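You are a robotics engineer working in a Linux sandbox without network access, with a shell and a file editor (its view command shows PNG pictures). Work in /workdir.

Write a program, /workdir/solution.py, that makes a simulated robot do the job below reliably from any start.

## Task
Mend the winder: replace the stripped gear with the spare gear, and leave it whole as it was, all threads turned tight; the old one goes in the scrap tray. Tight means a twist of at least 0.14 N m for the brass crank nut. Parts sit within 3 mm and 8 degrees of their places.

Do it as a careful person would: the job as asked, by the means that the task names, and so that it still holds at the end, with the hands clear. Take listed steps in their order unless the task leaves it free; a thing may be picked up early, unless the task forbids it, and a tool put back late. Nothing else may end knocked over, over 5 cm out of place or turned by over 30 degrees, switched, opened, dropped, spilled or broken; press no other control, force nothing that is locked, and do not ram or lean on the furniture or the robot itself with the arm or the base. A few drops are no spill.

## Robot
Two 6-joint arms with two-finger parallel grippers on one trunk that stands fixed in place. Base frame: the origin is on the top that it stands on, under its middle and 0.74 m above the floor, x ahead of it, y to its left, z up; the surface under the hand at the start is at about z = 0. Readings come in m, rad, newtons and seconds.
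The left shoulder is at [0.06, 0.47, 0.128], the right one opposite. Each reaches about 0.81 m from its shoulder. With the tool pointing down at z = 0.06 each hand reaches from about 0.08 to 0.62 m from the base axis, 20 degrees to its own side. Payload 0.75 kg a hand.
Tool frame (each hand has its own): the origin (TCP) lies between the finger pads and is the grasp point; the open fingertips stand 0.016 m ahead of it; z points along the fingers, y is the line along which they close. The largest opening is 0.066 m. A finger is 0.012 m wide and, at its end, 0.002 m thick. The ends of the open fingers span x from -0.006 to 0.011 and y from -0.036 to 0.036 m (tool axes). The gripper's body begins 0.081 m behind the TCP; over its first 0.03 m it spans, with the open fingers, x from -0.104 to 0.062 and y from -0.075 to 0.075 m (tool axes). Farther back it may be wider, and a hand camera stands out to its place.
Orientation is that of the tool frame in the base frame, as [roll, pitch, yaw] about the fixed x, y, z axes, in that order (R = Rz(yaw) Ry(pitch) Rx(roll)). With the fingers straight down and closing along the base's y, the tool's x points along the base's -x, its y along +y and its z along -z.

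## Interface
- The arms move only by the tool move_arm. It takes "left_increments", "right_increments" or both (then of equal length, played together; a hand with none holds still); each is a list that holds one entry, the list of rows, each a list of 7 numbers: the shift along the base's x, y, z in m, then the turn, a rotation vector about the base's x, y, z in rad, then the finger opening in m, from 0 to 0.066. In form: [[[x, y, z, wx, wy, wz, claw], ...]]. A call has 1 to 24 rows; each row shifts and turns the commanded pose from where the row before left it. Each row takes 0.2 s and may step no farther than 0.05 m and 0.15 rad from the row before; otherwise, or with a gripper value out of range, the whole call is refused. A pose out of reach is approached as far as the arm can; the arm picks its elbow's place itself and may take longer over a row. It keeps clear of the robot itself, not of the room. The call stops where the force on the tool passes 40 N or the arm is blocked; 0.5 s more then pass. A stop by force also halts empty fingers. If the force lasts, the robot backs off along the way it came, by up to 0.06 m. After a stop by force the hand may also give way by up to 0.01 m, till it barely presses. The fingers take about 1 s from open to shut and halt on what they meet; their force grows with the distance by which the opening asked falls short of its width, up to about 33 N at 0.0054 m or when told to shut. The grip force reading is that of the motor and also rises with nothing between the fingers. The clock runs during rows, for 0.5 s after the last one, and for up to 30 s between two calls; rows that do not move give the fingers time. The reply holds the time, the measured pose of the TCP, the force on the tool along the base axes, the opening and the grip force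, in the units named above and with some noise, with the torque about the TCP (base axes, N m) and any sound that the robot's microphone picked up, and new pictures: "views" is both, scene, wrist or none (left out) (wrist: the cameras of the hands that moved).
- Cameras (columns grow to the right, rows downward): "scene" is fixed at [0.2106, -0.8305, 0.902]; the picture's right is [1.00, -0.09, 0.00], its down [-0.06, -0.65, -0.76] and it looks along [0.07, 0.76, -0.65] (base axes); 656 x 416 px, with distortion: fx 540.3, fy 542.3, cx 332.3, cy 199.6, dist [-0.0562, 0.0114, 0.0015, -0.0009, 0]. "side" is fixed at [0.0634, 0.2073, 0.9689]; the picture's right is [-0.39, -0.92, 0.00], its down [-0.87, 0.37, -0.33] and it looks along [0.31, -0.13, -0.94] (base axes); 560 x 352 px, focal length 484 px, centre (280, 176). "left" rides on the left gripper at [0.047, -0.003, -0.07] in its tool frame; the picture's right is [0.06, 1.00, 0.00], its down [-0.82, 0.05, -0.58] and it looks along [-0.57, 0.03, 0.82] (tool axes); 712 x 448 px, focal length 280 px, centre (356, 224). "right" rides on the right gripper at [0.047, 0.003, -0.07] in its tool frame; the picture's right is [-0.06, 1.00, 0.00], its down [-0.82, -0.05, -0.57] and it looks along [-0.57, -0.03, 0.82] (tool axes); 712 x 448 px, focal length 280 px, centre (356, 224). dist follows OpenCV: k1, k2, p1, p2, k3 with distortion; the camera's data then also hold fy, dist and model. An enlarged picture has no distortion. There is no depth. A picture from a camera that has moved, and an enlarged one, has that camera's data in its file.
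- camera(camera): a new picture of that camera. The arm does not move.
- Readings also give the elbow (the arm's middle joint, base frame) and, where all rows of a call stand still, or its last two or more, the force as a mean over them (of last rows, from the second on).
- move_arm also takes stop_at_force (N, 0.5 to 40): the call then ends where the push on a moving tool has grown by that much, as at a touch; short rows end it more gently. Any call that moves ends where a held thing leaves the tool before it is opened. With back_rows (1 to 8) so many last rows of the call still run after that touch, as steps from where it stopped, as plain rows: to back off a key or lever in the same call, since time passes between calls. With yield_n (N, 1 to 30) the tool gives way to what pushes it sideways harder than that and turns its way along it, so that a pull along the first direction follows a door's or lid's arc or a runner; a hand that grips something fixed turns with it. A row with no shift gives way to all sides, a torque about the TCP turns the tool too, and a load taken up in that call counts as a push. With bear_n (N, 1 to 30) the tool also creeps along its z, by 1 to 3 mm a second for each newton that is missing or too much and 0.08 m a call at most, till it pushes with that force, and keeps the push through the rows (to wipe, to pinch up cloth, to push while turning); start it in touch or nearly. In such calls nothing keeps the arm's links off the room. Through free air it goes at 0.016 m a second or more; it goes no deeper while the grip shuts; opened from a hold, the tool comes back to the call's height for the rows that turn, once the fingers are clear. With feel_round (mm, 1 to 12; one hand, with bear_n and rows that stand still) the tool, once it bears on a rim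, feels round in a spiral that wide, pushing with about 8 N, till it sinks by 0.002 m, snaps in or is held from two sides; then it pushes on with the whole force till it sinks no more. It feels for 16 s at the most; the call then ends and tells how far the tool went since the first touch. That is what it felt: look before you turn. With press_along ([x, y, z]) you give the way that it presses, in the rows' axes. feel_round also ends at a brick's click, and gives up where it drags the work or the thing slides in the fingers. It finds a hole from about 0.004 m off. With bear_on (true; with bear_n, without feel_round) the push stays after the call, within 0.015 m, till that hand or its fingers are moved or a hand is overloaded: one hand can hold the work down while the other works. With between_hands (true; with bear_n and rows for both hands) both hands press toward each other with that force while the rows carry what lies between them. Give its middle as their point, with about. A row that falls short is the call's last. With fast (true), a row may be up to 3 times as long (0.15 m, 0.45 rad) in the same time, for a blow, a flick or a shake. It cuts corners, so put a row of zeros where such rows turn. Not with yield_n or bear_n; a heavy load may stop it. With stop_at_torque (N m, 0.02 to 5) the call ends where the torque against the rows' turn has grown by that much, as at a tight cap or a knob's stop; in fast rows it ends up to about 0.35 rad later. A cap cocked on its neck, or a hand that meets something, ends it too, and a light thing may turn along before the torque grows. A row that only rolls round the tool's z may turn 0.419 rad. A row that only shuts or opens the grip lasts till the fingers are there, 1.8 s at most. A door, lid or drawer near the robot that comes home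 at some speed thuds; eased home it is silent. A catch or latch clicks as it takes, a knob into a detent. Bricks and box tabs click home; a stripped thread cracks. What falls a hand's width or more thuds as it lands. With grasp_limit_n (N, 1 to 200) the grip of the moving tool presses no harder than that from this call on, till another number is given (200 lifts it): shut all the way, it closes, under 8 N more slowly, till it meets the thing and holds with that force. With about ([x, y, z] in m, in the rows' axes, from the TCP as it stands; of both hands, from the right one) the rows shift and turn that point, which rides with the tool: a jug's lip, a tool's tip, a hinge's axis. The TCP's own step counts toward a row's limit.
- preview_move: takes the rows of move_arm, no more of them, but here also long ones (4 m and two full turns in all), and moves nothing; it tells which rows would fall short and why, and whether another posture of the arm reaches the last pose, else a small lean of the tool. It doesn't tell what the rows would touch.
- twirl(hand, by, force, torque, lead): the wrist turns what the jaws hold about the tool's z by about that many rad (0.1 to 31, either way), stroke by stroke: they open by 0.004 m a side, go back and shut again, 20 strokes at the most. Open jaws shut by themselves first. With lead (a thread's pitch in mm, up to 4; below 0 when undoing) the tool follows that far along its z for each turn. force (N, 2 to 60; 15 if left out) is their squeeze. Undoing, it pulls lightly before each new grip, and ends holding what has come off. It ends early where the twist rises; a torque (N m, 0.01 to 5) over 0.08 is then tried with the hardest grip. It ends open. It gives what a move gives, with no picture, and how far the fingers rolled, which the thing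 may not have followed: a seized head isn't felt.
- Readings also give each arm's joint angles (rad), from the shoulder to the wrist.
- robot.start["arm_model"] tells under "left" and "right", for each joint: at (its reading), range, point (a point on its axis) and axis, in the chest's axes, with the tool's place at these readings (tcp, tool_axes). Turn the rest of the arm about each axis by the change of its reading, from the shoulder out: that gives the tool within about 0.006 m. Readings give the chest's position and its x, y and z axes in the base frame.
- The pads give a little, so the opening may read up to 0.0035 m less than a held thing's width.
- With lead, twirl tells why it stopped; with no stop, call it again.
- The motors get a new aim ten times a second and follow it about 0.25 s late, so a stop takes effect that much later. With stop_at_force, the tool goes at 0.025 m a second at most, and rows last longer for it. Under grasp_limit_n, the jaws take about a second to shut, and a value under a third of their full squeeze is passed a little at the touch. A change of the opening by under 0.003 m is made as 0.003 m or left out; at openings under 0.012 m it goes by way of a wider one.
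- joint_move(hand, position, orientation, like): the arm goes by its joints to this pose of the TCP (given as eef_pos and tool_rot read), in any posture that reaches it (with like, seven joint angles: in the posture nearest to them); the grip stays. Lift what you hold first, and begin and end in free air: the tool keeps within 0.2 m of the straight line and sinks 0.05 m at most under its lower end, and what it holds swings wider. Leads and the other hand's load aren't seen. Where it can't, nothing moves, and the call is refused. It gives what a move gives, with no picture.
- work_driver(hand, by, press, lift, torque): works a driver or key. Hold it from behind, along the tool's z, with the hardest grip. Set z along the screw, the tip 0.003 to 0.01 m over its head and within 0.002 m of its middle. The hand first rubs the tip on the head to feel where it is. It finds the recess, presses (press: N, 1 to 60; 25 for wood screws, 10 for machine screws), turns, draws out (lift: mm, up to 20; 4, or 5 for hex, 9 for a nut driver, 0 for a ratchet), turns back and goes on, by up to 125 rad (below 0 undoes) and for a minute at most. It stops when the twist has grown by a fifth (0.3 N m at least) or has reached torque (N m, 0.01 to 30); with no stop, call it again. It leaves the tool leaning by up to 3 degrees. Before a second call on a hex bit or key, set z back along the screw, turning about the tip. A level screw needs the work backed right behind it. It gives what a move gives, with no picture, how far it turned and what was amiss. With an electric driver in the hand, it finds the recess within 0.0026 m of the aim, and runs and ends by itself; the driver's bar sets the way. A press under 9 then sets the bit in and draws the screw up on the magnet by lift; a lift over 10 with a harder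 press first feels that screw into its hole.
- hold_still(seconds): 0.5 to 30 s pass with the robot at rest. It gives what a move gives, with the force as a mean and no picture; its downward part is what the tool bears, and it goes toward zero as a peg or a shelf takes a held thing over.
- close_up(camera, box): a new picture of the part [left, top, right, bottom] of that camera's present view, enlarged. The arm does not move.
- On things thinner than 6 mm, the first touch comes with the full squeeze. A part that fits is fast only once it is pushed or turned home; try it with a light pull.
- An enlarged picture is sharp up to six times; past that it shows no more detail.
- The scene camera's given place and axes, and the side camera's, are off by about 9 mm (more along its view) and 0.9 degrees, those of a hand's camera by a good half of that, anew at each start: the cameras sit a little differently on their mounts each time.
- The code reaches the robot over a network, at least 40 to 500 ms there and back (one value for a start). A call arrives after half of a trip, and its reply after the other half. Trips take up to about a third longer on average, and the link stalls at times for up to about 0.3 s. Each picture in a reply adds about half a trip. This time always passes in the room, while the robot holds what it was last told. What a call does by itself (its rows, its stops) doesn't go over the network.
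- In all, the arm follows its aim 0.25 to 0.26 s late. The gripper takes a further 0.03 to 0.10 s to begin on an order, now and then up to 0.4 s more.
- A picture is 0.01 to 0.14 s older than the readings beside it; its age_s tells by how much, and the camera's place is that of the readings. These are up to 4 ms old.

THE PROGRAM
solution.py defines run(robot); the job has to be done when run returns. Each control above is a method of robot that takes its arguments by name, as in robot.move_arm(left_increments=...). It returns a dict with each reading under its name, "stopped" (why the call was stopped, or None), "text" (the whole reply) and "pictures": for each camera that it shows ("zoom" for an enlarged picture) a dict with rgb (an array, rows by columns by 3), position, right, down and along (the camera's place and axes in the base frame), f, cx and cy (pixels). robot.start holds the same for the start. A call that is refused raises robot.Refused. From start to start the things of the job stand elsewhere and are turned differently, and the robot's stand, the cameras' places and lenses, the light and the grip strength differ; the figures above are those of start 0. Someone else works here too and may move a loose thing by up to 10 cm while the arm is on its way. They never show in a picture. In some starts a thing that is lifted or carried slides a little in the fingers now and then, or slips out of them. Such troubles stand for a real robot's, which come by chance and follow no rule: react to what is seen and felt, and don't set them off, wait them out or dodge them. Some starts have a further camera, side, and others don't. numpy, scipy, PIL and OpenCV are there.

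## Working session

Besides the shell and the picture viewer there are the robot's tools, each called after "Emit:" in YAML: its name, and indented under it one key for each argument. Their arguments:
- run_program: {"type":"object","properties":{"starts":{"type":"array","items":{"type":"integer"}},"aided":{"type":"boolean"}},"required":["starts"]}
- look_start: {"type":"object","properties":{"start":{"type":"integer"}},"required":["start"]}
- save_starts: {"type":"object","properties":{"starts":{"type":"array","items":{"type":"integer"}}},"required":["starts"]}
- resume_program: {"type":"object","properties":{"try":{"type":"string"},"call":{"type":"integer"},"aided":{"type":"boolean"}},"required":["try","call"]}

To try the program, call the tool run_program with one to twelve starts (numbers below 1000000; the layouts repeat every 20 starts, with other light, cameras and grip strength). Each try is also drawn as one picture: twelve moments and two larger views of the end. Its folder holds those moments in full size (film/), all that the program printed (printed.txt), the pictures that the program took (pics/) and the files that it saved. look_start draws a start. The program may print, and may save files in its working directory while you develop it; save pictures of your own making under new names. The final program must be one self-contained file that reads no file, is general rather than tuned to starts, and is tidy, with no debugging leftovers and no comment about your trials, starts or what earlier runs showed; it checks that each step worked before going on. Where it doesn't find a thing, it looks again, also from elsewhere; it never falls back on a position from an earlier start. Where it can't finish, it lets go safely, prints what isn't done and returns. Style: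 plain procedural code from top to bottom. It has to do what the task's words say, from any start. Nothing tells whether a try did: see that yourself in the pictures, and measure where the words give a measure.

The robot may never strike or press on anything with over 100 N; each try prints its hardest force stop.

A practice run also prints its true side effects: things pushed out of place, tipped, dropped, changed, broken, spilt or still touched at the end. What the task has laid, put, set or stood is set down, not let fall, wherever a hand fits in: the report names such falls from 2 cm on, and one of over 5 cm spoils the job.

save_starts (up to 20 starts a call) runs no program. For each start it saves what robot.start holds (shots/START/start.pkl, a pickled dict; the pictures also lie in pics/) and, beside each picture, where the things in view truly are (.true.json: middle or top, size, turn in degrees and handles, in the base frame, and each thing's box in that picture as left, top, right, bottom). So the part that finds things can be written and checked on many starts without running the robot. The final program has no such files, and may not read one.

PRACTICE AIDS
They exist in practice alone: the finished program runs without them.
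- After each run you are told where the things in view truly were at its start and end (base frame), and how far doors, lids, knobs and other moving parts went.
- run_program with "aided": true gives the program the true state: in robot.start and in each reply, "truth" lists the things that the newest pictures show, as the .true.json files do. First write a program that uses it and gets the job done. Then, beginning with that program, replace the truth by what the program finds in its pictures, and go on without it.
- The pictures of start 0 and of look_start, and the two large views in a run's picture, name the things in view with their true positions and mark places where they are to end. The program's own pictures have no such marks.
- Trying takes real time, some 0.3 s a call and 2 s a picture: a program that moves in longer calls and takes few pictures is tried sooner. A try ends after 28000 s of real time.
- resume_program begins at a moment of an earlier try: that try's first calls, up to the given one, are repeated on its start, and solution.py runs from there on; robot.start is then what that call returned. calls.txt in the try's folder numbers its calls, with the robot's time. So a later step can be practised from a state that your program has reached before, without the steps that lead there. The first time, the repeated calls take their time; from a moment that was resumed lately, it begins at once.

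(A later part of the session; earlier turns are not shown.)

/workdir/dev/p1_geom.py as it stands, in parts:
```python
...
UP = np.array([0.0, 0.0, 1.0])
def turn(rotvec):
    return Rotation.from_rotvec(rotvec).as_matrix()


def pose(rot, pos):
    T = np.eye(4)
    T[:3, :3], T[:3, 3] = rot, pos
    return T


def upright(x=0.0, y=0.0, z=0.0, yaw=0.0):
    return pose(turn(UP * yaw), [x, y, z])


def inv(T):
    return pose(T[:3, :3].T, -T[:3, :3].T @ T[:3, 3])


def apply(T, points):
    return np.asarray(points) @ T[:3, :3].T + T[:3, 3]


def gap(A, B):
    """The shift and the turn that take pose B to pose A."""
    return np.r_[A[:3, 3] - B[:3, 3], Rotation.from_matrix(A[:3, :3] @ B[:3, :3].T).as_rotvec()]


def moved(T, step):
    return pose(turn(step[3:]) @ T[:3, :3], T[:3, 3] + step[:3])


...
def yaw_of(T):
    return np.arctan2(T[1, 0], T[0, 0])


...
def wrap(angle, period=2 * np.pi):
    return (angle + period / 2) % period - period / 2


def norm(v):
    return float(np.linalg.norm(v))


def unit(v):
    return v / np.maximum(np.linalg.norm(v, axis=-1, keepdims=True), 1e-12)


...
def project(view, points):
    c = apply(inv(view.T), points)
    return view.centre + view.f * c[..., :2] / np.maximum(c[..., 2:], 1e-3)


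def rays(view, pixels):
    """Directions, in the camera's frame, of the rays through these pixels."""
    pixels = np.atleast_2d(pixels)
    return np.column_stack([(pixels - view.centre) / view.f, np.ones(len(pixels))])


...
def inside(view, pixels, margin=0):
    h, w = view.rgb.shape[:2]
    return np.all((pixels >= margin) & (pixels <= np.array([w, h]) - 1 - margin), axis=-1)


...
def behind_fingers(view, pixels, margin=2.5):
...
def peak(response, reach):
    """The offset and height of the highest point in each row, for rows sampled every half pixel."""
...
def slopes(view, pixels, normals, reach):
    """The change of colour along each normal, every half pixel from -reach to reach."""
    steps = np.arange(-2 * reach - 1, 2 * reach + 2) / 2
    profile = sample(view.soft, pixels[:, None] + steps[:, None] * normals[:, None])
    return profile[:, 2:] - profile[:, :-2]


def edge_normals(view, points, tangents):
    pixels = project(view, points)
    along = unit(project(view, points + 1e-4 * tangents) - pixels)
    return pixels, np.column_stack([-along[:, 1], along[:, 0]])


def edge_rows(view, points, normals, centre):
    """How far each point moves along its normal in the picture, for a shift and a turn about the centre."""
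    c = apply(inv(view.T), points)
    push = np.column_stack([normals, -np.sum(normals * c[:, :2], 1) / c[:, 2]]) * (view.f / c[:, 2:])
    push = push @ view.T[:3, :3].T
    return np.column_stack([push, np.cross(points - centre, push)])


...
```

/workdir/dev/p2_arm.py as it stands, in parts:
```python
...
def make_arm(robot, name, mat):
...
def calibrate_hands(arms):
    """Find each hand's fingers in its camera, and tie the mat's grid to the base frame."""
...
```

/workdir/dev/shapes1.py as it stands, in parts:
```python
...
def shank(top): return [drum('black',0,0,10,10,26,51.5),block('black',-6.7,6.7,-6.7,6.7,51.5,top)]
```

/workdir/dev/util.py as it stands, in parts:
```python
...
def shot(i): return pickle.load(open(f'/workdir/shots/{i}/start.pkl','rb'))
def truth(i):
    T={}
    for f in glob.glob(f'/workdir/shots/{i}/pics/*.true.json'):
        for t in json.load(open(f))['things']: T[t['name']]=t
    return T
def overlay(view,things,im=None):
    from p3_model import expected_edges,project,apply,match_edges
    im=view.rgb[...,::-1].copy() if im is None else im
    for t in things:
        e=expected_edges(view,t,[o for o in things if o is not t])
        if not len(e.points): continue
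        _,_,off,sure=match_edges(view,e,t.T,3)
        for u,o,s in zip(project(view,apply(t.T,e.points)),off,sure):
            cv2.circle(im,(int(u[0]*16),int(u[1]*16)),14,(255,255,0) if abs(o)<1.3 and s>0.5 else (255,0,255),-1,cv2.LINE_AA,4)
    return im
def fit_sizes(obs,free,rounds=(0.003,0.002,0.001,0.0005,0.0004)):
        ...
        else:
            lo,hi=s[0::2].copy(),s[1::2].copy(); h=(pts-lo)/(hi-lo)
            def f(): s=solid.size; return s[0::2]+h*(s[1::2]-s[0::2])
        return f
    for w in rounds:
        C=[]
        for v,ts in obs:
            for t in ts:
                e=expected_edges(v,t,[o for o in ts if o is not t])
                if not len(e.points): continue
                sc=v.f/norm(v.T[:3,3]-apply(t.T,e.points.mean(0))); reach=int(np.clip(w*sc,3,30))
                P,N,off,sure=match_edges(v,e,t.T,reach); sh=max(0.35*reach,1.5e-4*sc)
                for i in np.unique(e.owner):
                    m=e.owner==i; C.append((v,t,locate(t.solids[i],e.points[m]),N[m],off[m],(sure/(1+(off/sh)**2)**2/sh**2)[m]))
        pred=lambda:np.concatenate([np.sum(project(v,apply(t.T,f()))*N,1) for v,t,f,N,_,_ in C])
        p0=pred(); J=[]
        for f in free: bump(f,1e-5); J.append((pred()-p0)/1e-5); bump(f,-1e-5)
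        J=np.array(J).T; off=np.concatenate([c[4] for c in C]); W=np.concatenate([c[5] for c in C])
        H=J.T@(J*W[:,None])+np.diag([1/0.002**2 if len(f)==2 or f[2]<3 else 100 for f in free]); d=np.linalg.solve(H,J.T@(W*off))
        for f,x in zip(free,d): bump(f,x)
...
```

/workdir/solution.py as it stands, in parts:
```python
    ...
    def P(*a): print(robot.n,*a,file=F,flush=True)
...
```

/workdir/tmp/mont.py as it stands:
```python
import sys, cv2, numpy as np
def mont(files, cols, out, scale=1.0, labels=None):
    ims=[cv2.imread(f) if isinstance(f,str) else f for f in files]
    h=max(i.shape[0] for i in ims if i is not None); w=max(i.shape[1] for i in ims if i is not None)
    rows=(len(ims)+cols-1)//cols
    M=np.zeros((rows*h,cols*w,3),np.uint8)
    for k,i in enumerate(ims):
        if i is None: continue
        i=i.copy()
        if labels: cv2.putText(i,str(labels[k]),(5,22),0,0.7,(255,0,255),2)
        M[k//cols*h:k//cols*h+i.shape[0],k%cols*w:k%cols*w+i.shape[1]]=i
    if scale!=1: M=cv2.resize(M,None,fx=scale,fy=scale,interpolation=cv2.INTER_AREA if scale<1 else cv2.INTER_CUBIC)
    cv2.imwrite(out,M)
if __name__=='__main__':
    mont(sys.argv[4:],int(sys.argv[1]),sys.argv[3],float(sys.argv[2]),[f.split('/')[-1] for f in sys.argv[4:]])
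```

View /workdir/tmp/m1.png

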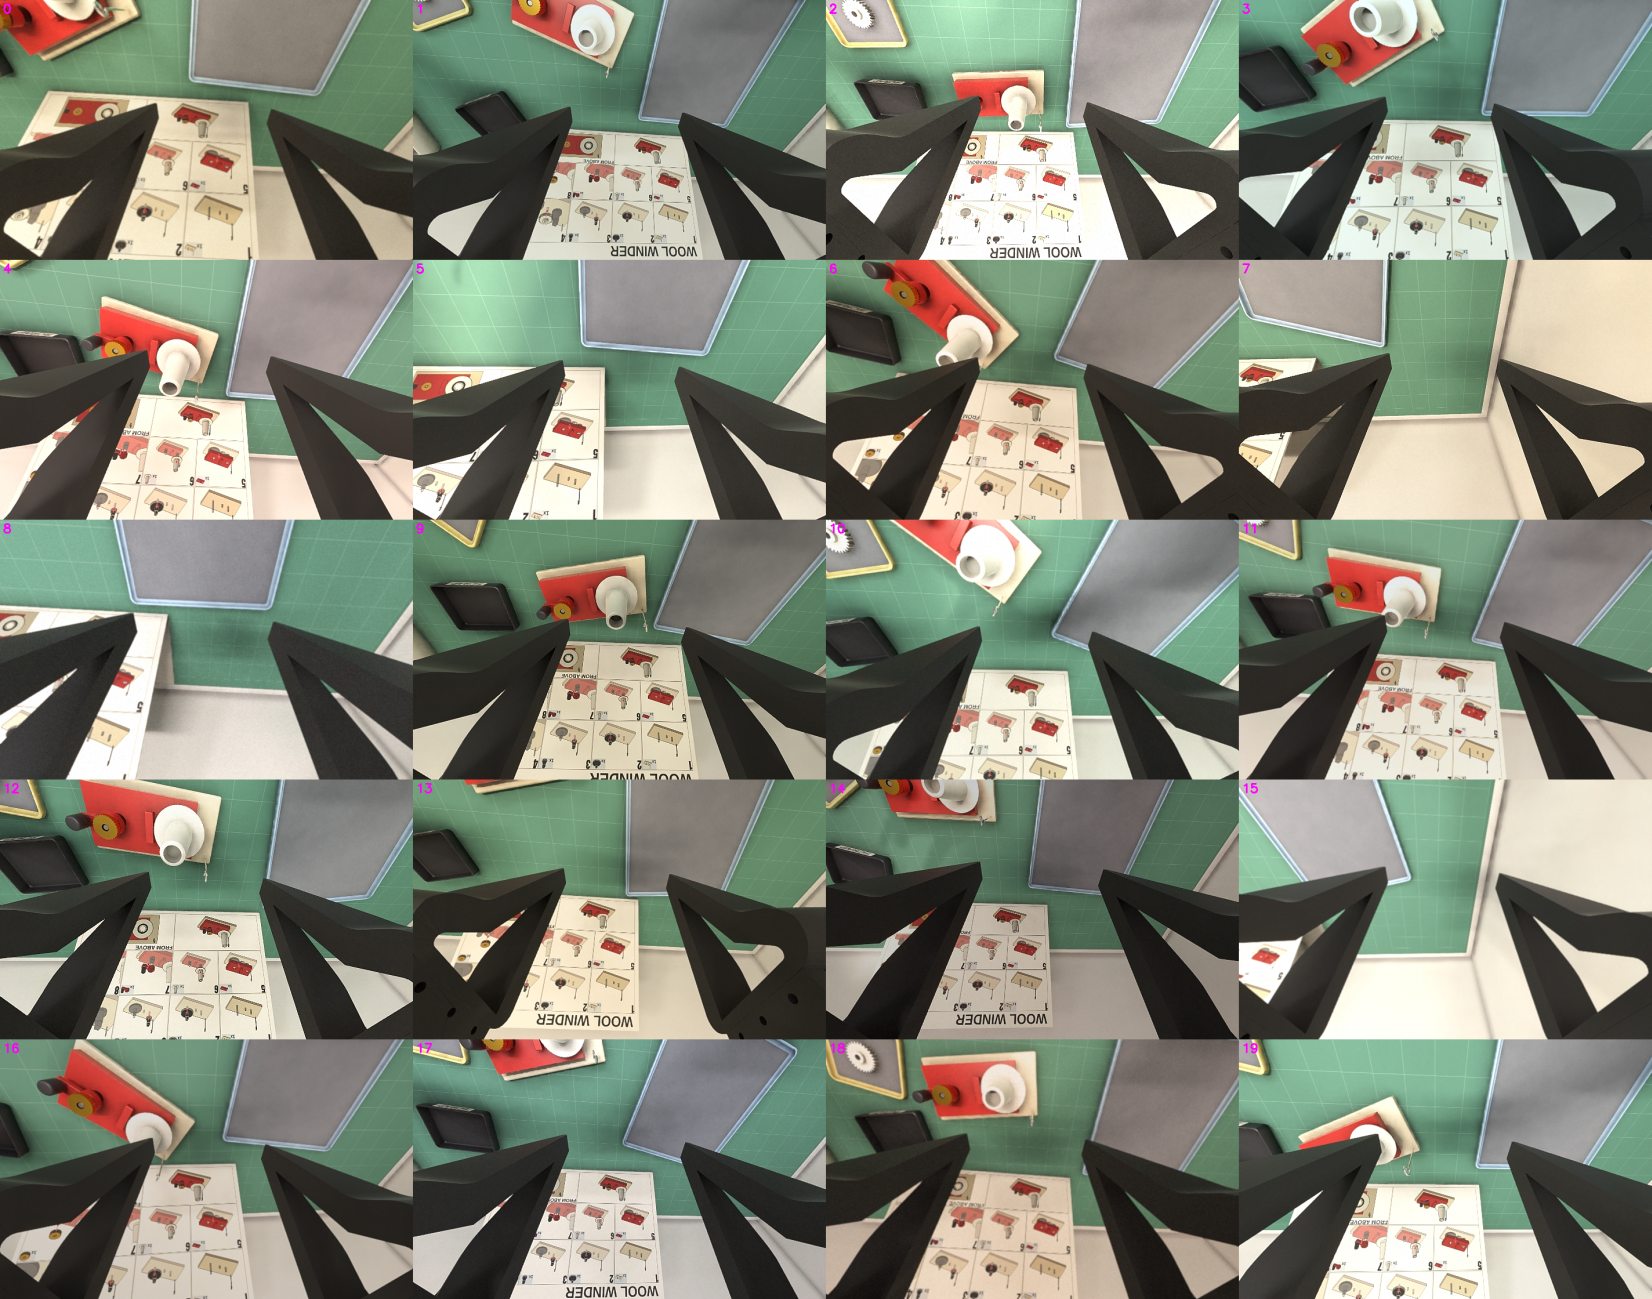

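View /workdir/tmp/m2.png

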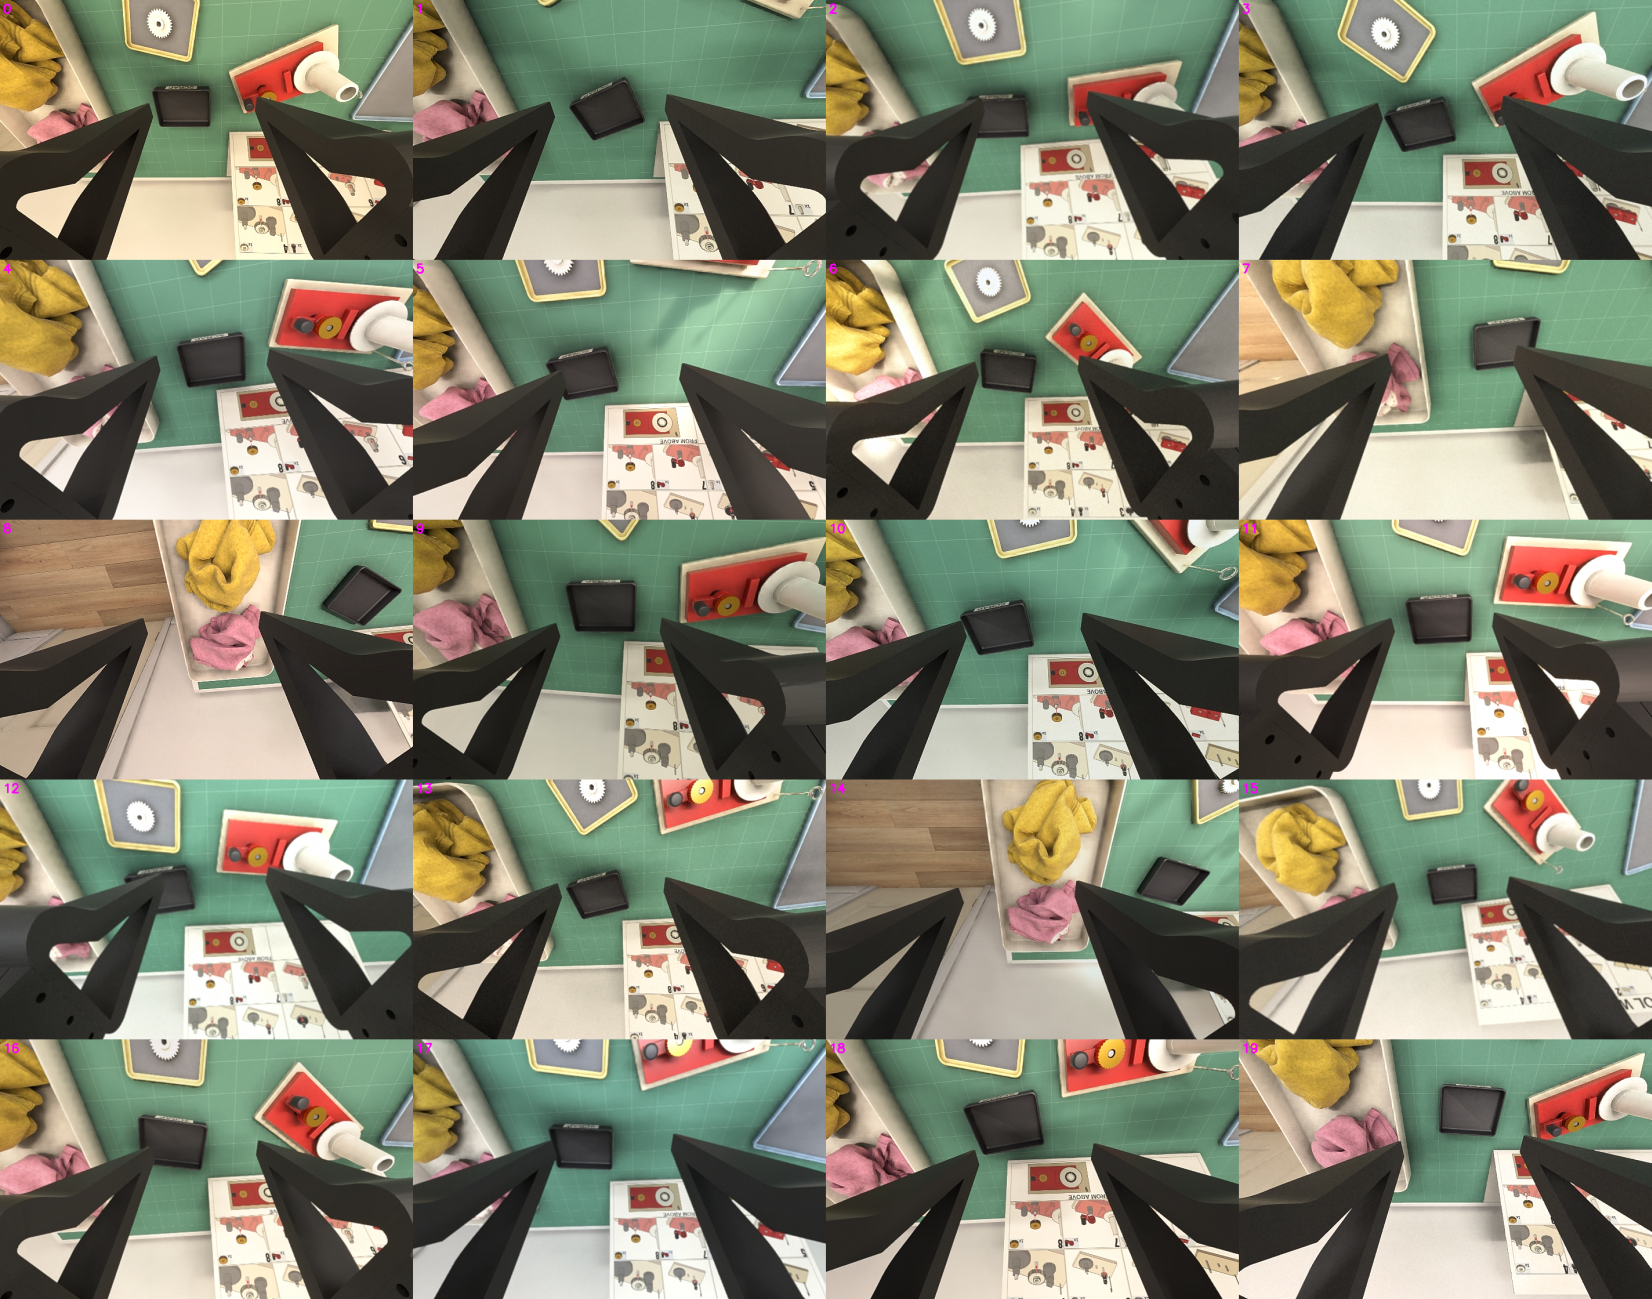

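```bash
cd /workdir/dev; cp p3_model.py p3_old.py; cat > p3_model.py <<'E'
from p2_arm import *
#---8<---

# ---------------------------------------------------------------- fitting shapes to pictures
# A thing is a list of solids (blocks and drums, in millimetres) with a pose. A solid's edges are sought by
# their change of 'colour', by 'any' change where it is shiny, or not at all; rough is the size of its teeth.

COLOURS = {'mat': (95, 150, 115), 'wood': (215, 195, 160), 'red': (195, 55, 50), 'white': (225, 220, 210),
           'black': (50, 47, 47), 'brass': (190, 145, 35), 'hole': (45, 35, 25), 'steel': (150, 148, 145),
           'felt': (150, 142, 145), 'blue': (160, 185, 215), 'amber': (220, 165, 85), 'shade': (110, 100, 90)}


def block(colour, x0, x1, y0, y1, z0, z1, edges='colour'):
    return Record(round=False, colour=colour, edges=edges, rough=0.0, size=np.array([x0, x1, y0, y1, z0, z1]) / 1000)


def drum(colour, x, y, r0, r1, z0, z1, edges='colour', rough=0.0):
    return Record(round=True, colour=colour, edges=edges, rough=rough / 1000, size=np.array([x, y, r0, r1, z0, z1]) / 1000)


def shift_group(group, T):
    """Give the first thing this pose, and take the others along."""
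    change = T @ inv(group[0].T)
    for item in group:
        item.T = change @ item.T


def distance_to(solid, eye, d):
    """How far along each ray the solid begins, in its own frame."""
    with np.errstate(divide='ignore', invalid='ignore'):
        if not solid.round:
            ends = (solid.size.reshape(3, 2).T[:, None] - eye) / d
            near, far = ends.min(0).max(1), ends.max(0).min(1)
            return np.where((near < far) & (near > 0), near, np.inf)
        x, y, r0, r1, z0, z1 = solid.size
        o, taper = eye[:2] - [x, y], (r1 - r0) / (z1 - z0)
        r, dr = r0 + taper * (eye[2] - z0), taper * d[:, 2]
        a, b = np.sum(d[:, :2] ** 2, 1) - dr ** 2, d[:, :2] @ o - r * dr
        wall = (-b - np.sqrt(b * b - a * (o @ o - r * r))) / a
        height = eye[2] + wall * d[:, 2]
        best = np.where((height > z0) & (height < z1) & (wall > 0), wall, np.inf)
        for z, radius in ((z0, r0), (z1, r1)):
            t = (z - eye[2]) / d[:, 2]
            on_lid = (np.linalg.norm(o + t[:, None] * d[:, :2], axis=1) < radius) & (t > 0)
            best = np.where(on_lid, np.minimum(best, t), best)
        return best


def cast(view, things, pixels):
    """For each pixel, the number of the solid that shows there (the last number is the mat), and its depth."""
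    d, depths = rays(view, pixels), []
    for item in things:
        camera = inv(item.T) @ view.T
        depths += [distance_to(solid, camera[:3, 3], d @ camera[:3, :3].T) for solid in item.solids]
    depths = np.array(depths + [np.full(len(d), 99.0)])
    return depths.argmin(0), depths.min(0)


def outline_of(solid, eye, spacing):
    """Points along a solid's edges, with the edges' directions."""
    points, tangents, lines = [], [], []
    if solid.round:
        x, y, r0, r1, z0, z1 = solid.size
        for r, z in ((r0, z0), (r1, z1))[int(z1 - z0 < 2e-4):]:
            count = max(12, int(2 * np.pi * r / spacing))
            a = np.arange(count) * 2 * np.pi / count
            points.append(np.column_stack([x + r * np.cos(a), y + r * np.sin(a), 0 * a + z]))
            tangents.append(np.column_stack([-np.sin(a), np.cos(a), 0 * a]))
        graze = (r0 + (r1 - r0) * (eye[2] - z0) / (z1 - z0)) / max(np.hypot(eye[0] - x, eye[1] - y), 1e-6)
        if abs(graze) < 0.98:
            for a in np.arctan2(eye[1] - y, eye[0] - x) + np.array([-1, 1]) * np.arccos(graze):
                lines.append([[x + r * np.cos(a), y + r * np.sin(a), z] for r, z in ((r0, z0), (r1, z1))])
    else:
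        corners = np.stack(np.meshgrid(*solid.size.reshape(3, 2), indexing='ij'), -1).reshape(8, 3)
        lines = [[corners[i], corners[i + k]] for k in (1, 2, 4) for i in range(8) if not i & k]
    for a, b in np.array(lines).reshape(-1, 2, 3):
        count = int(norm(b - a) / spacing)
        points.append(a + np.outer((np.arange(count) + 1) / (count + 1), b - a))
        tangents.append(np.tile(unit(b - a), (count, 1)))
    return np.vstack(points), np.vstack(tangents)


def expected_edges(view, group, others):
    """The group's edges that should show in the view, in its first thing's frame, with the change across each."""
    things = list(group) + list(others)
    solids = [solid for item in things for solid in item.solids]
    rows, number = [], 0
    for item in group:
        eye = apply(inv(item.T), view.T[:3, 3])
        for solid in item.solids:
            if solid.edges:
                points, tangents = outline_of(solid, eye, max(4 * norm(eye - UP * solid.size[5]) / view.f, 0.0006))
                rows.append(np.column_stack([apply(item.T, points), tangents @ item.T[:3, :3].T, [number] * len(points)]))
            number += 1
    rows = np.vstack(rows)
    pixels, normals = edge_normals(view, rows[:, :3], rows[:, 3:6])
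    depth = apply(inv(view.T), rows[:, :3])[:, 2]
    keep = inside(view, pixels, 2) & (depth > 0.02) & ~behind_fingers(view, pixels)
    rows, pixels, normals, depth = rows[keep], pixels[keep], normals[keep], depth[keep]
    owner = rows[:, 6].astype(int)
    palette = np.array([COLOURS[solid.colour] for solid in solids] + [COLOURS['mat']], float)
    shown, depths = cast(view, things, np.vstack([pixels + k * normals for k in (0.3, -0.3, 2, -2)]))
    shown, depths = shown.reshape(4, -1), depths.reshape(4, -1)
    keep = ((shown[0] == owner) != (shown[1] == owner)) & (depths[:2].min(0) > depth - 0.004)
    keep &= np.all(palette[shown[:2]] == palette[shown[2:]], axis=(0, 2))
    change = palette[shown[0]] - palette[shown[1]]
    change -= 0.55 * change.mean(1, keepdims=True)
    shiny = np.array([solid.edges == 'any' for solid in solids])[owner]
    keep &= (np.linalg.norm(change, axis=1) > 30) | shiny
    back = inv(group[0].T)
    return Record(points=apply(back, rows[keep, :3]), tangents=rows[keep, 3:6] @ back[:3, :3].T, owner=owner[keep],
                  change=unit(change[keep]), shiny=shiny[keep], rough=np.array([s.rough for s in solids])[owner[keep]])


def match_edges(view, edges, T, reach):
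    """Each edge point's place and normal, how far along that the picture's edge lies, and how sure that is."""
    points = apply(T, edges.points)
    pixels, normals = edge_normals(view, points, edges.tangents @ T[:3, :3].T)
    limit = reach + edges.rough * view.f / apply(inv(view.T), points)[:, 2]
    span = int(limit.max())
    slope = slopes(view, pixels, normals, span)
    response = np.where(edges.shiny[:, None], 0.6 * np.linalg.norm(slope, axis=2), np.einsum('nkc,nc->nk', slope, edges.change))
    away = np.abs(np.linspace(-span, span, response.shape[1])) / limit[:, None]
    offset, strength = peak(response * np.exp(-0.35 * away ** 2 * (reach > 3)) * (away < 1.01), span)
    return points, normals, offset, np.clip((strength - 2) / 6, 0, 1)


RESTING = np.array([0.02, 0.02, 1e-5, 1e-5, 1e-5, 0.5])


def fit_shape(views, group, others=(), slack=RESTING, within=0.006, prior=None):
    """Move the group till its edges lie on those in the views; gives the share of its edges that were found.

    slack is how far it may lie from the prior pose, in shifts and turns, or the covariance of these."""
    lead = group[0]
    prior = lead.T.copy() if prior is None else prior
    firm = np.linalg.inv(slack) if np.ndim(slack) == 2 else np.diag(1 / np.asarray(slack) ** 2)
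    for stage, part in enumerate((1, 1, 0.7, 0.5, 0.3, 0.2, 0.1, 0.05, 0.05)):
        if stage % 2 == 0:
            expected = [expected_edges(view, group, others) for view in views]
        info, pull, found = firm.copy(), firm @ gap(prior, lead.T), [np.zeros(8)]
        for view, edges in zip(views, expected):
            if len(edges.points):
                scale = view.f / norm(view.T[:3, 3] - apply(lead.T, edges.points.mean(0)))
                reach = int(np.clip(part * within * scale, 3, 30))
                points, normals, offset, sure = match_edges(view, edges, lead.T, reach)
                sharp = max(0.35 * reach, 1.5e-4 * scale) + 2 * edges.rough * scale
                weight = sure / (1 + (offset / sharp) ** 2) ** 2 / (4 * sharp ** 2)
                J = edge_rows(view, points, normals, lead.T[:3, 3])
                info, pull = info + J.T @ (J * weight[:, None]), pull + J.T @ (weight * offset)
                found.append(sure * (np.abs(offset) < max(1.3, 5e-4 * scale) + edges.rough * scale))
        shift_group(group, moved(lead.T, np.linalg.solve(info, pull)))
    return float(np.mean(np.concatenate(found)))


def search(views, group, middle, radius, turns, count=4):
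    """The likeliest places within radius of middle for the group, kept at its height and turned by these turns."""
    lead = group[0]
    size = max(norm(footprint(solid, 0.01)[0, :2]) for solid in lead.solids)
    cell = float(np.clip(size / 14, 0.0015, 0.006))
    sky = Record(T=pose(np.diag([1.0, -1, -1]), lead.T[:3, 3] + 5 * UP), f=20 / (2.5 * cell), centre=np.array([500, 500]),
                 rgb=np.zeros((1000, 1000, 0)), grip=None)
    edges = expected_edges(sky, group, [])
    points = apply(lead.T, edges.points) - [*lead.T[:2, 3], 0]
    normals = np.cross(edges.tangents @ lead.T[:3, :3].T, UP) * 1.3 * cell
    usable = np.flatnonzero(edges.change.any(1) & (np.linalg.norm(normals, axis=1) > cell))
    n, pad = int(radius / cell), int(np.abs(points[:, :2]).max() * 1.5 / cell) + 4
    steps = np.arange(-n - pad, n + pad + 1) * cell
    ground = np.stack(np.meshgrid(middle[0] + steps, middle[1] + steps, [0.0], indexing='ij'), -1)[:, :, 0]
    total, seen = np.zeros((2, len(turns), 2 * n + 1, 2 * n + 1), np.float32)
    for view in views:
        layers = {}
        for i in usable:
            key = (round(points[i, 2], 3), *edges.change[i].round(1))
            if key not in layers:
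                pixels = project(view, ground + UP * key[0]).astype(np.float32)
                layer = cv2.remap(view.soft @ np.float32(key[1:]) / 30, pixels[..., 0], pixels[..., 1], cv2.INTER_LINEAR)
                layers[key] = np.where(inside(view, pixels) & ~behind_fingers(view, pixels), layer, np.float32('nan'))
            probes = np.einsum('kab,sb->ksa', turn(np.outer(turns, UP)), [points[i] + normals[i], points[i] - normals[i]])
            for k, pair in enumerate(np.rint(probes[..., :2] / cell).astype(int) + pad):
                a, b = (layers[key][u:u + 2 * n + 1, v:v + 2 * n + 1] for u, v in pair)
                step = a - b
                seen[k] += step == step
                total[k] += np.fmax(np.minimum(step, 1), -1) + (step != step)
    score, places = total / (seen + 0.7 * len(usable)), []
    for _ in range(count):
        k, u, v = np.unravel_index(np.argmax(score), score.shape)
        places.append(pose(turn(UP * turns[k]) @ lead.T[:3, :3], ground[u + pad, v + pad] + UP * lead.T[2, 3]))
        near = np.abs(wrap(np.asarray(turns) - turns[k])) < 0.6
        score[near, max(u - 5, 0):u + 6, max(v - 5, 0):v + 6] = -1
    return places, 2 * cell


def footprint(solid, spacing):
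    """Points round a solid's lower rim, in their order."""
    if solid.round:
        x, y, r0, r1, z0, _ = solid.size
        a = np.linspace(0, 2 * np.pi, max(8, int(7 * r0 / spacing)), endpoint=False)
        return np.column_stack([x + max(r0, r1) * np.cos(a), y + max(r0, r1) * np.sin(a), 0 * a + z0])
    x0, x1, y0, y1, z0, _ = solid.size
    corners = np.array([[x1, y1, z0], [x0, y1, z0], [x0, y0, z0], [x1, y0, z0]])
    return np.vstack([np.linspace(a, b, int(norm(b - a) / spacing) + 1, endpoint=False)
                      for a, b in zip(corners, np.roll(corners, -1, 0))])


def find_shape(views, group, others, middle, radius, turns, slack=RESTING):
    """Put the group where it fits the views best; gives the share of its edges that were found."""
    places, within = search(views, group, middle, radius, turns)
    fits = []
    for T in places:
        shift_group(group, T)
        fits.append((fit_shape(views, group, others, slack, within + 0.002), group[0].T))
    share, T = max(fits, key=lambda fit: fit[0])
    shift_group(group, T)
    return share
E
cat > p4_parts.py <<'E'
from p3_model import *
#---8<---

# ---------------------------------------------------------------- the winder's parts and the trays
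# Each part's frame lies in the middle of its underside; the winder's x runs from the cone toward the crank.
# seat: the part's place on the winder (x, z). grasp: the point taken, in its frame. headings: the hand's turns
# that suit it. symmetry: the turn after which it fits again. opening, width: of the fingers, open and on it.
# entries: heights over its seat where it meets a pin or a shank.

ROUND = np.arange(12) * np.pi / 6


def thing(name, solids, **facts):
    return Record(name=name, solids=solids, T=np.eye(4), place=None, **facts)


def part(name, solids, seat, grasp, headings, symmetry, opening, width, entries):
    return thing(name, solids, seat=upright(seat[0] / 1000, 0, seat[1] / 1000), grasp=np.array(grasp) / 1000,
                 headings=headings, symmetry=symmetry, opening=opening / 1000, width=width / 1000,
                 entries=np.array(entries) / 1000)


def middle_gear(name, colour):
    solids = [drum(colour, 0, 0, 20.8, 20.8, 0, 10, rough=1.5), drum(colour, 0, 0, 8.6, 8.6, 10, 16, edges=None),
              drum('shade', 0, 0, 4.2, 4.2, 16, 16.05)]
    return part(name, solids, (-7.5, 16), (0, 0, 11.3), ROUND, np.pi / 6, 29, 16.8, [16])


def shafted_gear(name, x, radius, top):
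    solids = [drum('black', 0, 0, radius, radius, 0, 10, rough=1.5), drum('black', 0, 0, 10, 10, 10, 35.5),
              block('black', -6.7, 6.7, -6.7, 6.7, 35.5, top)]
    return thing(name, solids, seat=upright(x / 1000, 0, 0.016))


def make_things():
    base = [block('wood', -102.1, 102.1, -55.1, 55.1, 4, 13.4), block('wood', -99, 99, -52, 52, 13.4, 16, edges=None),
            drum('steel', 50, 0, 4, 4, 16, 78, edges='any'), drum('steel', 50, 0, 4, 3, 78, 80, edges='any'),
            drum('steel', -7.5, 0, 3.8, 2, 16, 31.8, edges=None), drum('steel', -92, 45, 2, 2, 16, 90, edges=None),
            drum('steel', -95, 42, 9, 9, 90, 107, edges=None)]
    cover = [block('red', -65.8, 94.2, -43, 43, 0, 20.3), block('red', -5.3, 6.7, -21.5, 21.5, 20.3, 34),
             drum('black', 50, 0, 10.7, 10.7, 20.3, 20.35), drum('black', -43.6, 0, 10.7, 10.7, 20.3, 20.35)]
    cone = [drum('white', 0, 0, 38, 38, 0.3, 2.5), drum('white', 0, 0, 19.5, 19.5, 2.5, 11),
            drum('white', 0, 0, 19.5, 13.8, 11, 89.2), drum('shade', 0, 0, 9.9, 9.9, 89.2, 89.25)]
    crank = [drum('red', 0, 0, 13.8, 13.8, 0.2, 15.8), block('red', 10, 41, -7.9, 7.9, 0.2, 9.2),
             drum('black', 35, 0, 8.8, 8.8, 14.5, 36.2), drum('black', 35, 0, 5, 5, 9.2, 14.5, edges=None),
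             block('black', -7.25, 7.25, -7.25, 7.25, 15.8, 15.85, edges='any')]
    nut = [drum('brass', 0, 0, 14.3, 14.3, 3.3, 13.3, edges=None), drum('brass', 0, 0, 14.3, 14.3, 13.3, 13.4, 'any', 0.4),
           drum('hole', 0, 0, 4.2, 4.2, 13.4, 13.45, edges='any')]
    return Record(
        base=thing('winder', base), large=shafted_gear('large gear', 50, 35.5, 52), pinion=shafted_gear('pinion', -43.6, 15, 50),
        old=middle_gear('stripped gear', 'amber'), spare=middle_gear('spare gear', 'white'),
        cover=part('cover', cover, (0, 16.1), (0.7, 0, 23), [np.pi / 2, -np.pi / 2], 2 * np.pi, 28, 11.1, [35, 18]),
        cone=part('cone', cone, (-43.6, 52.2), (0, 0, 63), ROUND, np.pi / 2, 50, 29.7, [14]),
        crank=part('crank', crank, (50, 52.3), (0, 0, 6.7), [0.0], 2 * np.pi, 40, 25.8, [16]),
        nut=part('nut', nut, (50, 69), (0, 0, 4.5), ROUND, np.pi / 6, 38, 28.3, [11]),
        scrap=thing('scrap tray', [block('black', -65, 65, -50, 50, 0, 26)]),
        tray=thing('blue tray', [block('blue', -130, 130, -150, 150, 0, 13)]))
E
python3 - <<'E'
import re
s=open('/workdir/dev/util.py').read()
s=s.replace("e=expected_edges(view,t,[o for o in things if o is not t])\n        if not len(e.points): continue\n        _,_,off,sure=match_edges(view,e,t.T,3)\n        for u,o,s in zip(project(view,apply(t.T,e.points)),off,sure):\n            cv2.circle(im,(int(u[0]*16),int(u[1]*16)),14,(255,255,0) if abs(o)<1.3 and s>0.5",
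"e=expected_edges(view,[t],[o for o in list(things)+list(others) if o is not t])\n        if not len(e.points): continue\n        P,_,off,sure=match_edges(view,e,t.T,3); sc=view.f/np.linalg.norm(P.mean(0)-view.T[:3,3])\n        for u,o,s,r in zip(project(view,apply(t.T,e.points)),off,sure,e.rough):\n            cv2.circle(im,(int(u[0]*16),int(u[1]*16)),14,(255,255,0) if abs(o)<max(1.3,5e-4*sc)+r*sc and s>0.5")
s=s.replace("def overlay(view,things,im=None)","def overlay(view,things,im=None,others=())")
s=s.replace("e=expected_edges(v,t,[o for o in ts if o is not t])","e=expected_edges(v,[t],[o for o in ts if o is not t])")
s=s.replace("sh=max(0.35*reach,1.5e-4*sc)","sh=max(0.35*reach,1.5e-4*sc)+2*e.rough*sc")
open('/workdir/dev/util.py','w').write(s)
E
cat > an19.py <<'E'
from p4_parts import *
from util import *; import time
class Rb: pass
ims=[]
for i in range(20):
    rb=Rb(); rb.start=shot(i); mat=Record(phase=None); arms=[make_arm(rb,n,mat) for n in('left','right')]
    vs=calibrate_hands(arms); T=truth(i); t=make_things()
    seated=[t.large,t.pinion,t.cover,t.cone,t.crank,t.nut]
    for p in seated: p.T=p.seat.copy()
    t0=time.time(); s=find_shape(vs,[t.base]+seated,[],(0.3,0.0),0.3,np.arange(36)*np.pi/18); t1=time.time()-t0
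    def err(it,n):
        c=T[n].get('centre',T[n].get('top')); return np.round(np.r_[(it.T[:2,3]-c[:2])*1000,np.degrees(wrap(yaw_of(it.T)-np.radians(T[n]['yaw']),2*np.pi if it is t.base else np.pi))])
    s2=find_shape(vs,[t.scrap],[t.base]+seated,(0.3,-0.15),0.3,np.arange(18)*np.pi/18); t2=time.time()-t0
    t.spare.T=upright(z=0.005); s3=find_shape(vs,[t.spare],[t.base]+seated,(0.3,-0.15),0.3,[0.]); t3=time.time()-t0
    s4=find_shape(vs,[t.tray],[t.base]+seated,(0.3,0.35),0.25,np.arange(36)*np.pi/36); t4=time.time()-t0
    print(i,[v.exact for v in vs],'W',round(s,2),err(t.base,'wool winder base'),'scrap',round(s2,2),err(t.scrap,'winder scrap'),'spare',round(s3,2),err(t.spare,'spare gear')[:2],'tray',round(s4,2),err(t.tray,'blue tray'),np.round([t1,t2,t3,t4],1))
    if i in(0,3,12,16): ims+=[overlay(v,[t.base]+seated+[t.scrap,t.spare,t.tray]) for v in vs]
mont(ims,2,'/workdir/tmp/m1.png',1)
E
python3 an19.py
```

```text
0 [True, True] W 0.82 [-3.56e+02 -1.13e+18 -8.30e+01] scrap 0.51 [ -3.   3. -89.] spare 0.83 [-1.  2.] tray 0.77 [-1.  3. 17.] [0.7 0.9 1.  1.4]
1 [True, True] W 0.95 [ -1.   5. 117.] scrap 0.0 [-4.  5.  8.] spare 0.53 [351. 280.] tray 0.67 [ -3.   6. -87.] [0.8 0.9 1.1 1.3]
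2 [True, True] W 0.87 [ 0.  1. -0.] scrap 0.0 [ 10. 215. -86.] spare 0.79 [0. 0.] tray 0.48 [-336. -434.   44.] [1.2 1.4 1.6 1.8]
3 [True, True] W 0.89 [   -332. -128123.     -81.] scrap 0.41 [-4.25e+02  7.66e+56  8.40e+01] spare 0.82 [-3.  6.] tray 0.49 [ -1. -18.   3.] [0.9 1.  1.2 1.5]
4 [True, True] W 0.92 [-381.  -91.  -84.] scrap 0.38 [  2.   0. -90.] spare 0.52 [ 52. -26.] tray 0.57 [ -2.  -1. -89.] [1.  1.2 1.4 1.7]
5 [True, True] W 0.25 [372. 137.  95.] scrap 0.0 [146. 143.  -9.] spare 0.6 [-3. -2.] tray 0.79 [-2. -1. 10.] [1.1 1.2 1.4 1.9]
6 [True, True] W 0.82 [-370.  -87.  -69.] scrap 0.49 [ -2.   3. -70.] spare 0.82 [-0.  3.] tray 0.44 [0. 6. 1.] [0.9 1.1 1.3 1.5]
7 [True, True] W 0.42 [ 352.  150. -106.] scrap 0.44 [-1. -6. 85.] spare 0.36 [341. 328.] tray 0.85 [-309. -256.  -51.] [0.5 0.7 0.8 1. ]
8 [True, True] W 0.16 [  41. -425.  -32.] scrap 0.0 [-64.  15. -62.] spare 0.43 [  -8. -344.] tray 0.9 [-1. -0. -1.] [1.  1.1 1.3 1.5]
9 [True, True] W 0.87 [   -372. -512129.     -51.] scrap 0.48 [-5.  3. 81.] spare 0.47 [52. 20.] tray 0.5 [-4.  4.  6.] [1.  1.2 1.4 1.6]
10 [True, True] W 0.94 [-2.35e+02  1.31e+08  7.00e+01] scrap 0.39 [121. 162.  -8.] spare 0.45 [-0. -2.] tray 0.61 [27. 13.  6.] [0.7 0.9 1.1 1.5]
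11 [True, True] W 0.88 [   2.    1. -140.] scrap 0.0 [-6.  0. -3.] spare 0.38 [  41. -287.] tray 0.56 [-142. -288.   11.] [1.3 1.4 1.6 1.9]
12 [True, True] W 0.8 [  1.  -3. -47.] scrap 0.4 [158. 145.  78.] spare 0.71 [ 2. -4.] tray 0.4 [-8.11e+34  2.03e+35 -5.50e+01] [1.  1.3 1.5 1.7]
13 [True, True] W 0.82 [-1.  6. 76.] scrap 0.0 [ -3.   5. -52.] spare 0.0 [-2.  5.] tray 0.0 [ -3.   3. -45.] [0.7 0.8 1.  1.2]
14 [True, True] W 0.8 [ 1. -2. -0.] scrap 0.19 [  19. -325.   53.] spare 0.37 [366. 169.] tray 0.89 [ 1. -3. 27.] [0.8 1.  1.2 1.5]
15 [True, True] W 0.82 [ 2. -1. 24.] scrap 0.5 [ 5. -1. 12.] spare 0.62 [ 3. -3.] tray 0.7 [-312. -252.   83.] [0.9 1.  1.2 1.4]
16 [True, True] W 0.82 [-391. -129.  -58.] scrap 0.35 [-40. 250.  33.] spare 0.71 [-1. -2.] tray 0.63 [ -1.  -1. -16.] [0.9 1.2 1.4 1.8]
17 [True, True] W 0.88 [ 1. -1. 85.] scrap 0.36 [156. 156. -48.] spare 0.58 [ 1. -3.] tray 0.66 [ 0. -2. 19.] [0.7 1.  1.2 1.5]
18 [True, True] W 0.9 [-3.05e+02 -1.26e+10  8.30e+01] scrap 0.51 [-410.  106.  -51.] spare 0.7 [ 0. -6.] tray 0.53 [-121. -327.  -80.] [0.9 1.1 1.3 1.5]
19 [True, True] W 0.7 [1.77e+75 4.42e+74 7.60e+01] scrap 0.43 [ 2. -2. 22.] spare 0.46 [308. 308.] tray 0.57 [-2.  3.  0.] [0.9 1.1 1.3 1.7]/workdir/dev/p3_model.py:39: RuntimeWarning: overflow encountered in multiply
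  wall = (-b - np.sqrt(b * b - a * (o @ o - r * r))) / a
numpy/linalg/_linalg.py:2792: RuntimeWarning: overflow encountered in dot
  sqnorm = x.dot(x)
/workdir/dev/p3_model.py:39: RuntimeWarning: overflow encountered in matmul
  wall = (-b - np.sqrt(b * b - a * (o @ o - r * r))) / a
numpy/linalg/_linalg.py:2828: RuntimeWarning: overflow encountered in multiply
  s = (x.conj() * x).real
/workdir/dev/p3_model.py:38: RuntimeWarning: overflow encountered in matmul
  a, b = np.sum(d[:, :2] ** 2, 1) - dr ** 2, d[:, :2] @ o - r * dr
/workdir/dev/p3_model.py:38: RuntimeWarning: overflow encountered in multiply
  a, b = np.sum(d[:, :2] ** 2, 1) - dr ** 2, d[:, :2] @ o - r * dr
/workdir/dev/p3_model.py:39: RuntimeWarning: overflow encountered in scalar multiply
  wall = (-b - np.sqrt(b * b - a * (o @ o - r * r))) / a
/workdir/dev/p3_model.py:38: RuntimeWarning: overflow encountered in square
  a, b = np.sum(d[:, :2] ** 2, 1) - dr ** 2, d[:, :2] @ o - r * dr
/workdir/dev/p1_geom.py:34: RuntimeWarning: overflow encountered in matmul
  return pose(T[:3, :3].T, -T[:3, :3].T @ T[:3, 3])
/workdir/dev/p3_model.py:53: RuntimeWarning: invalid value encountered in matmul
  camera = inv(item.T) @ view.T
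```

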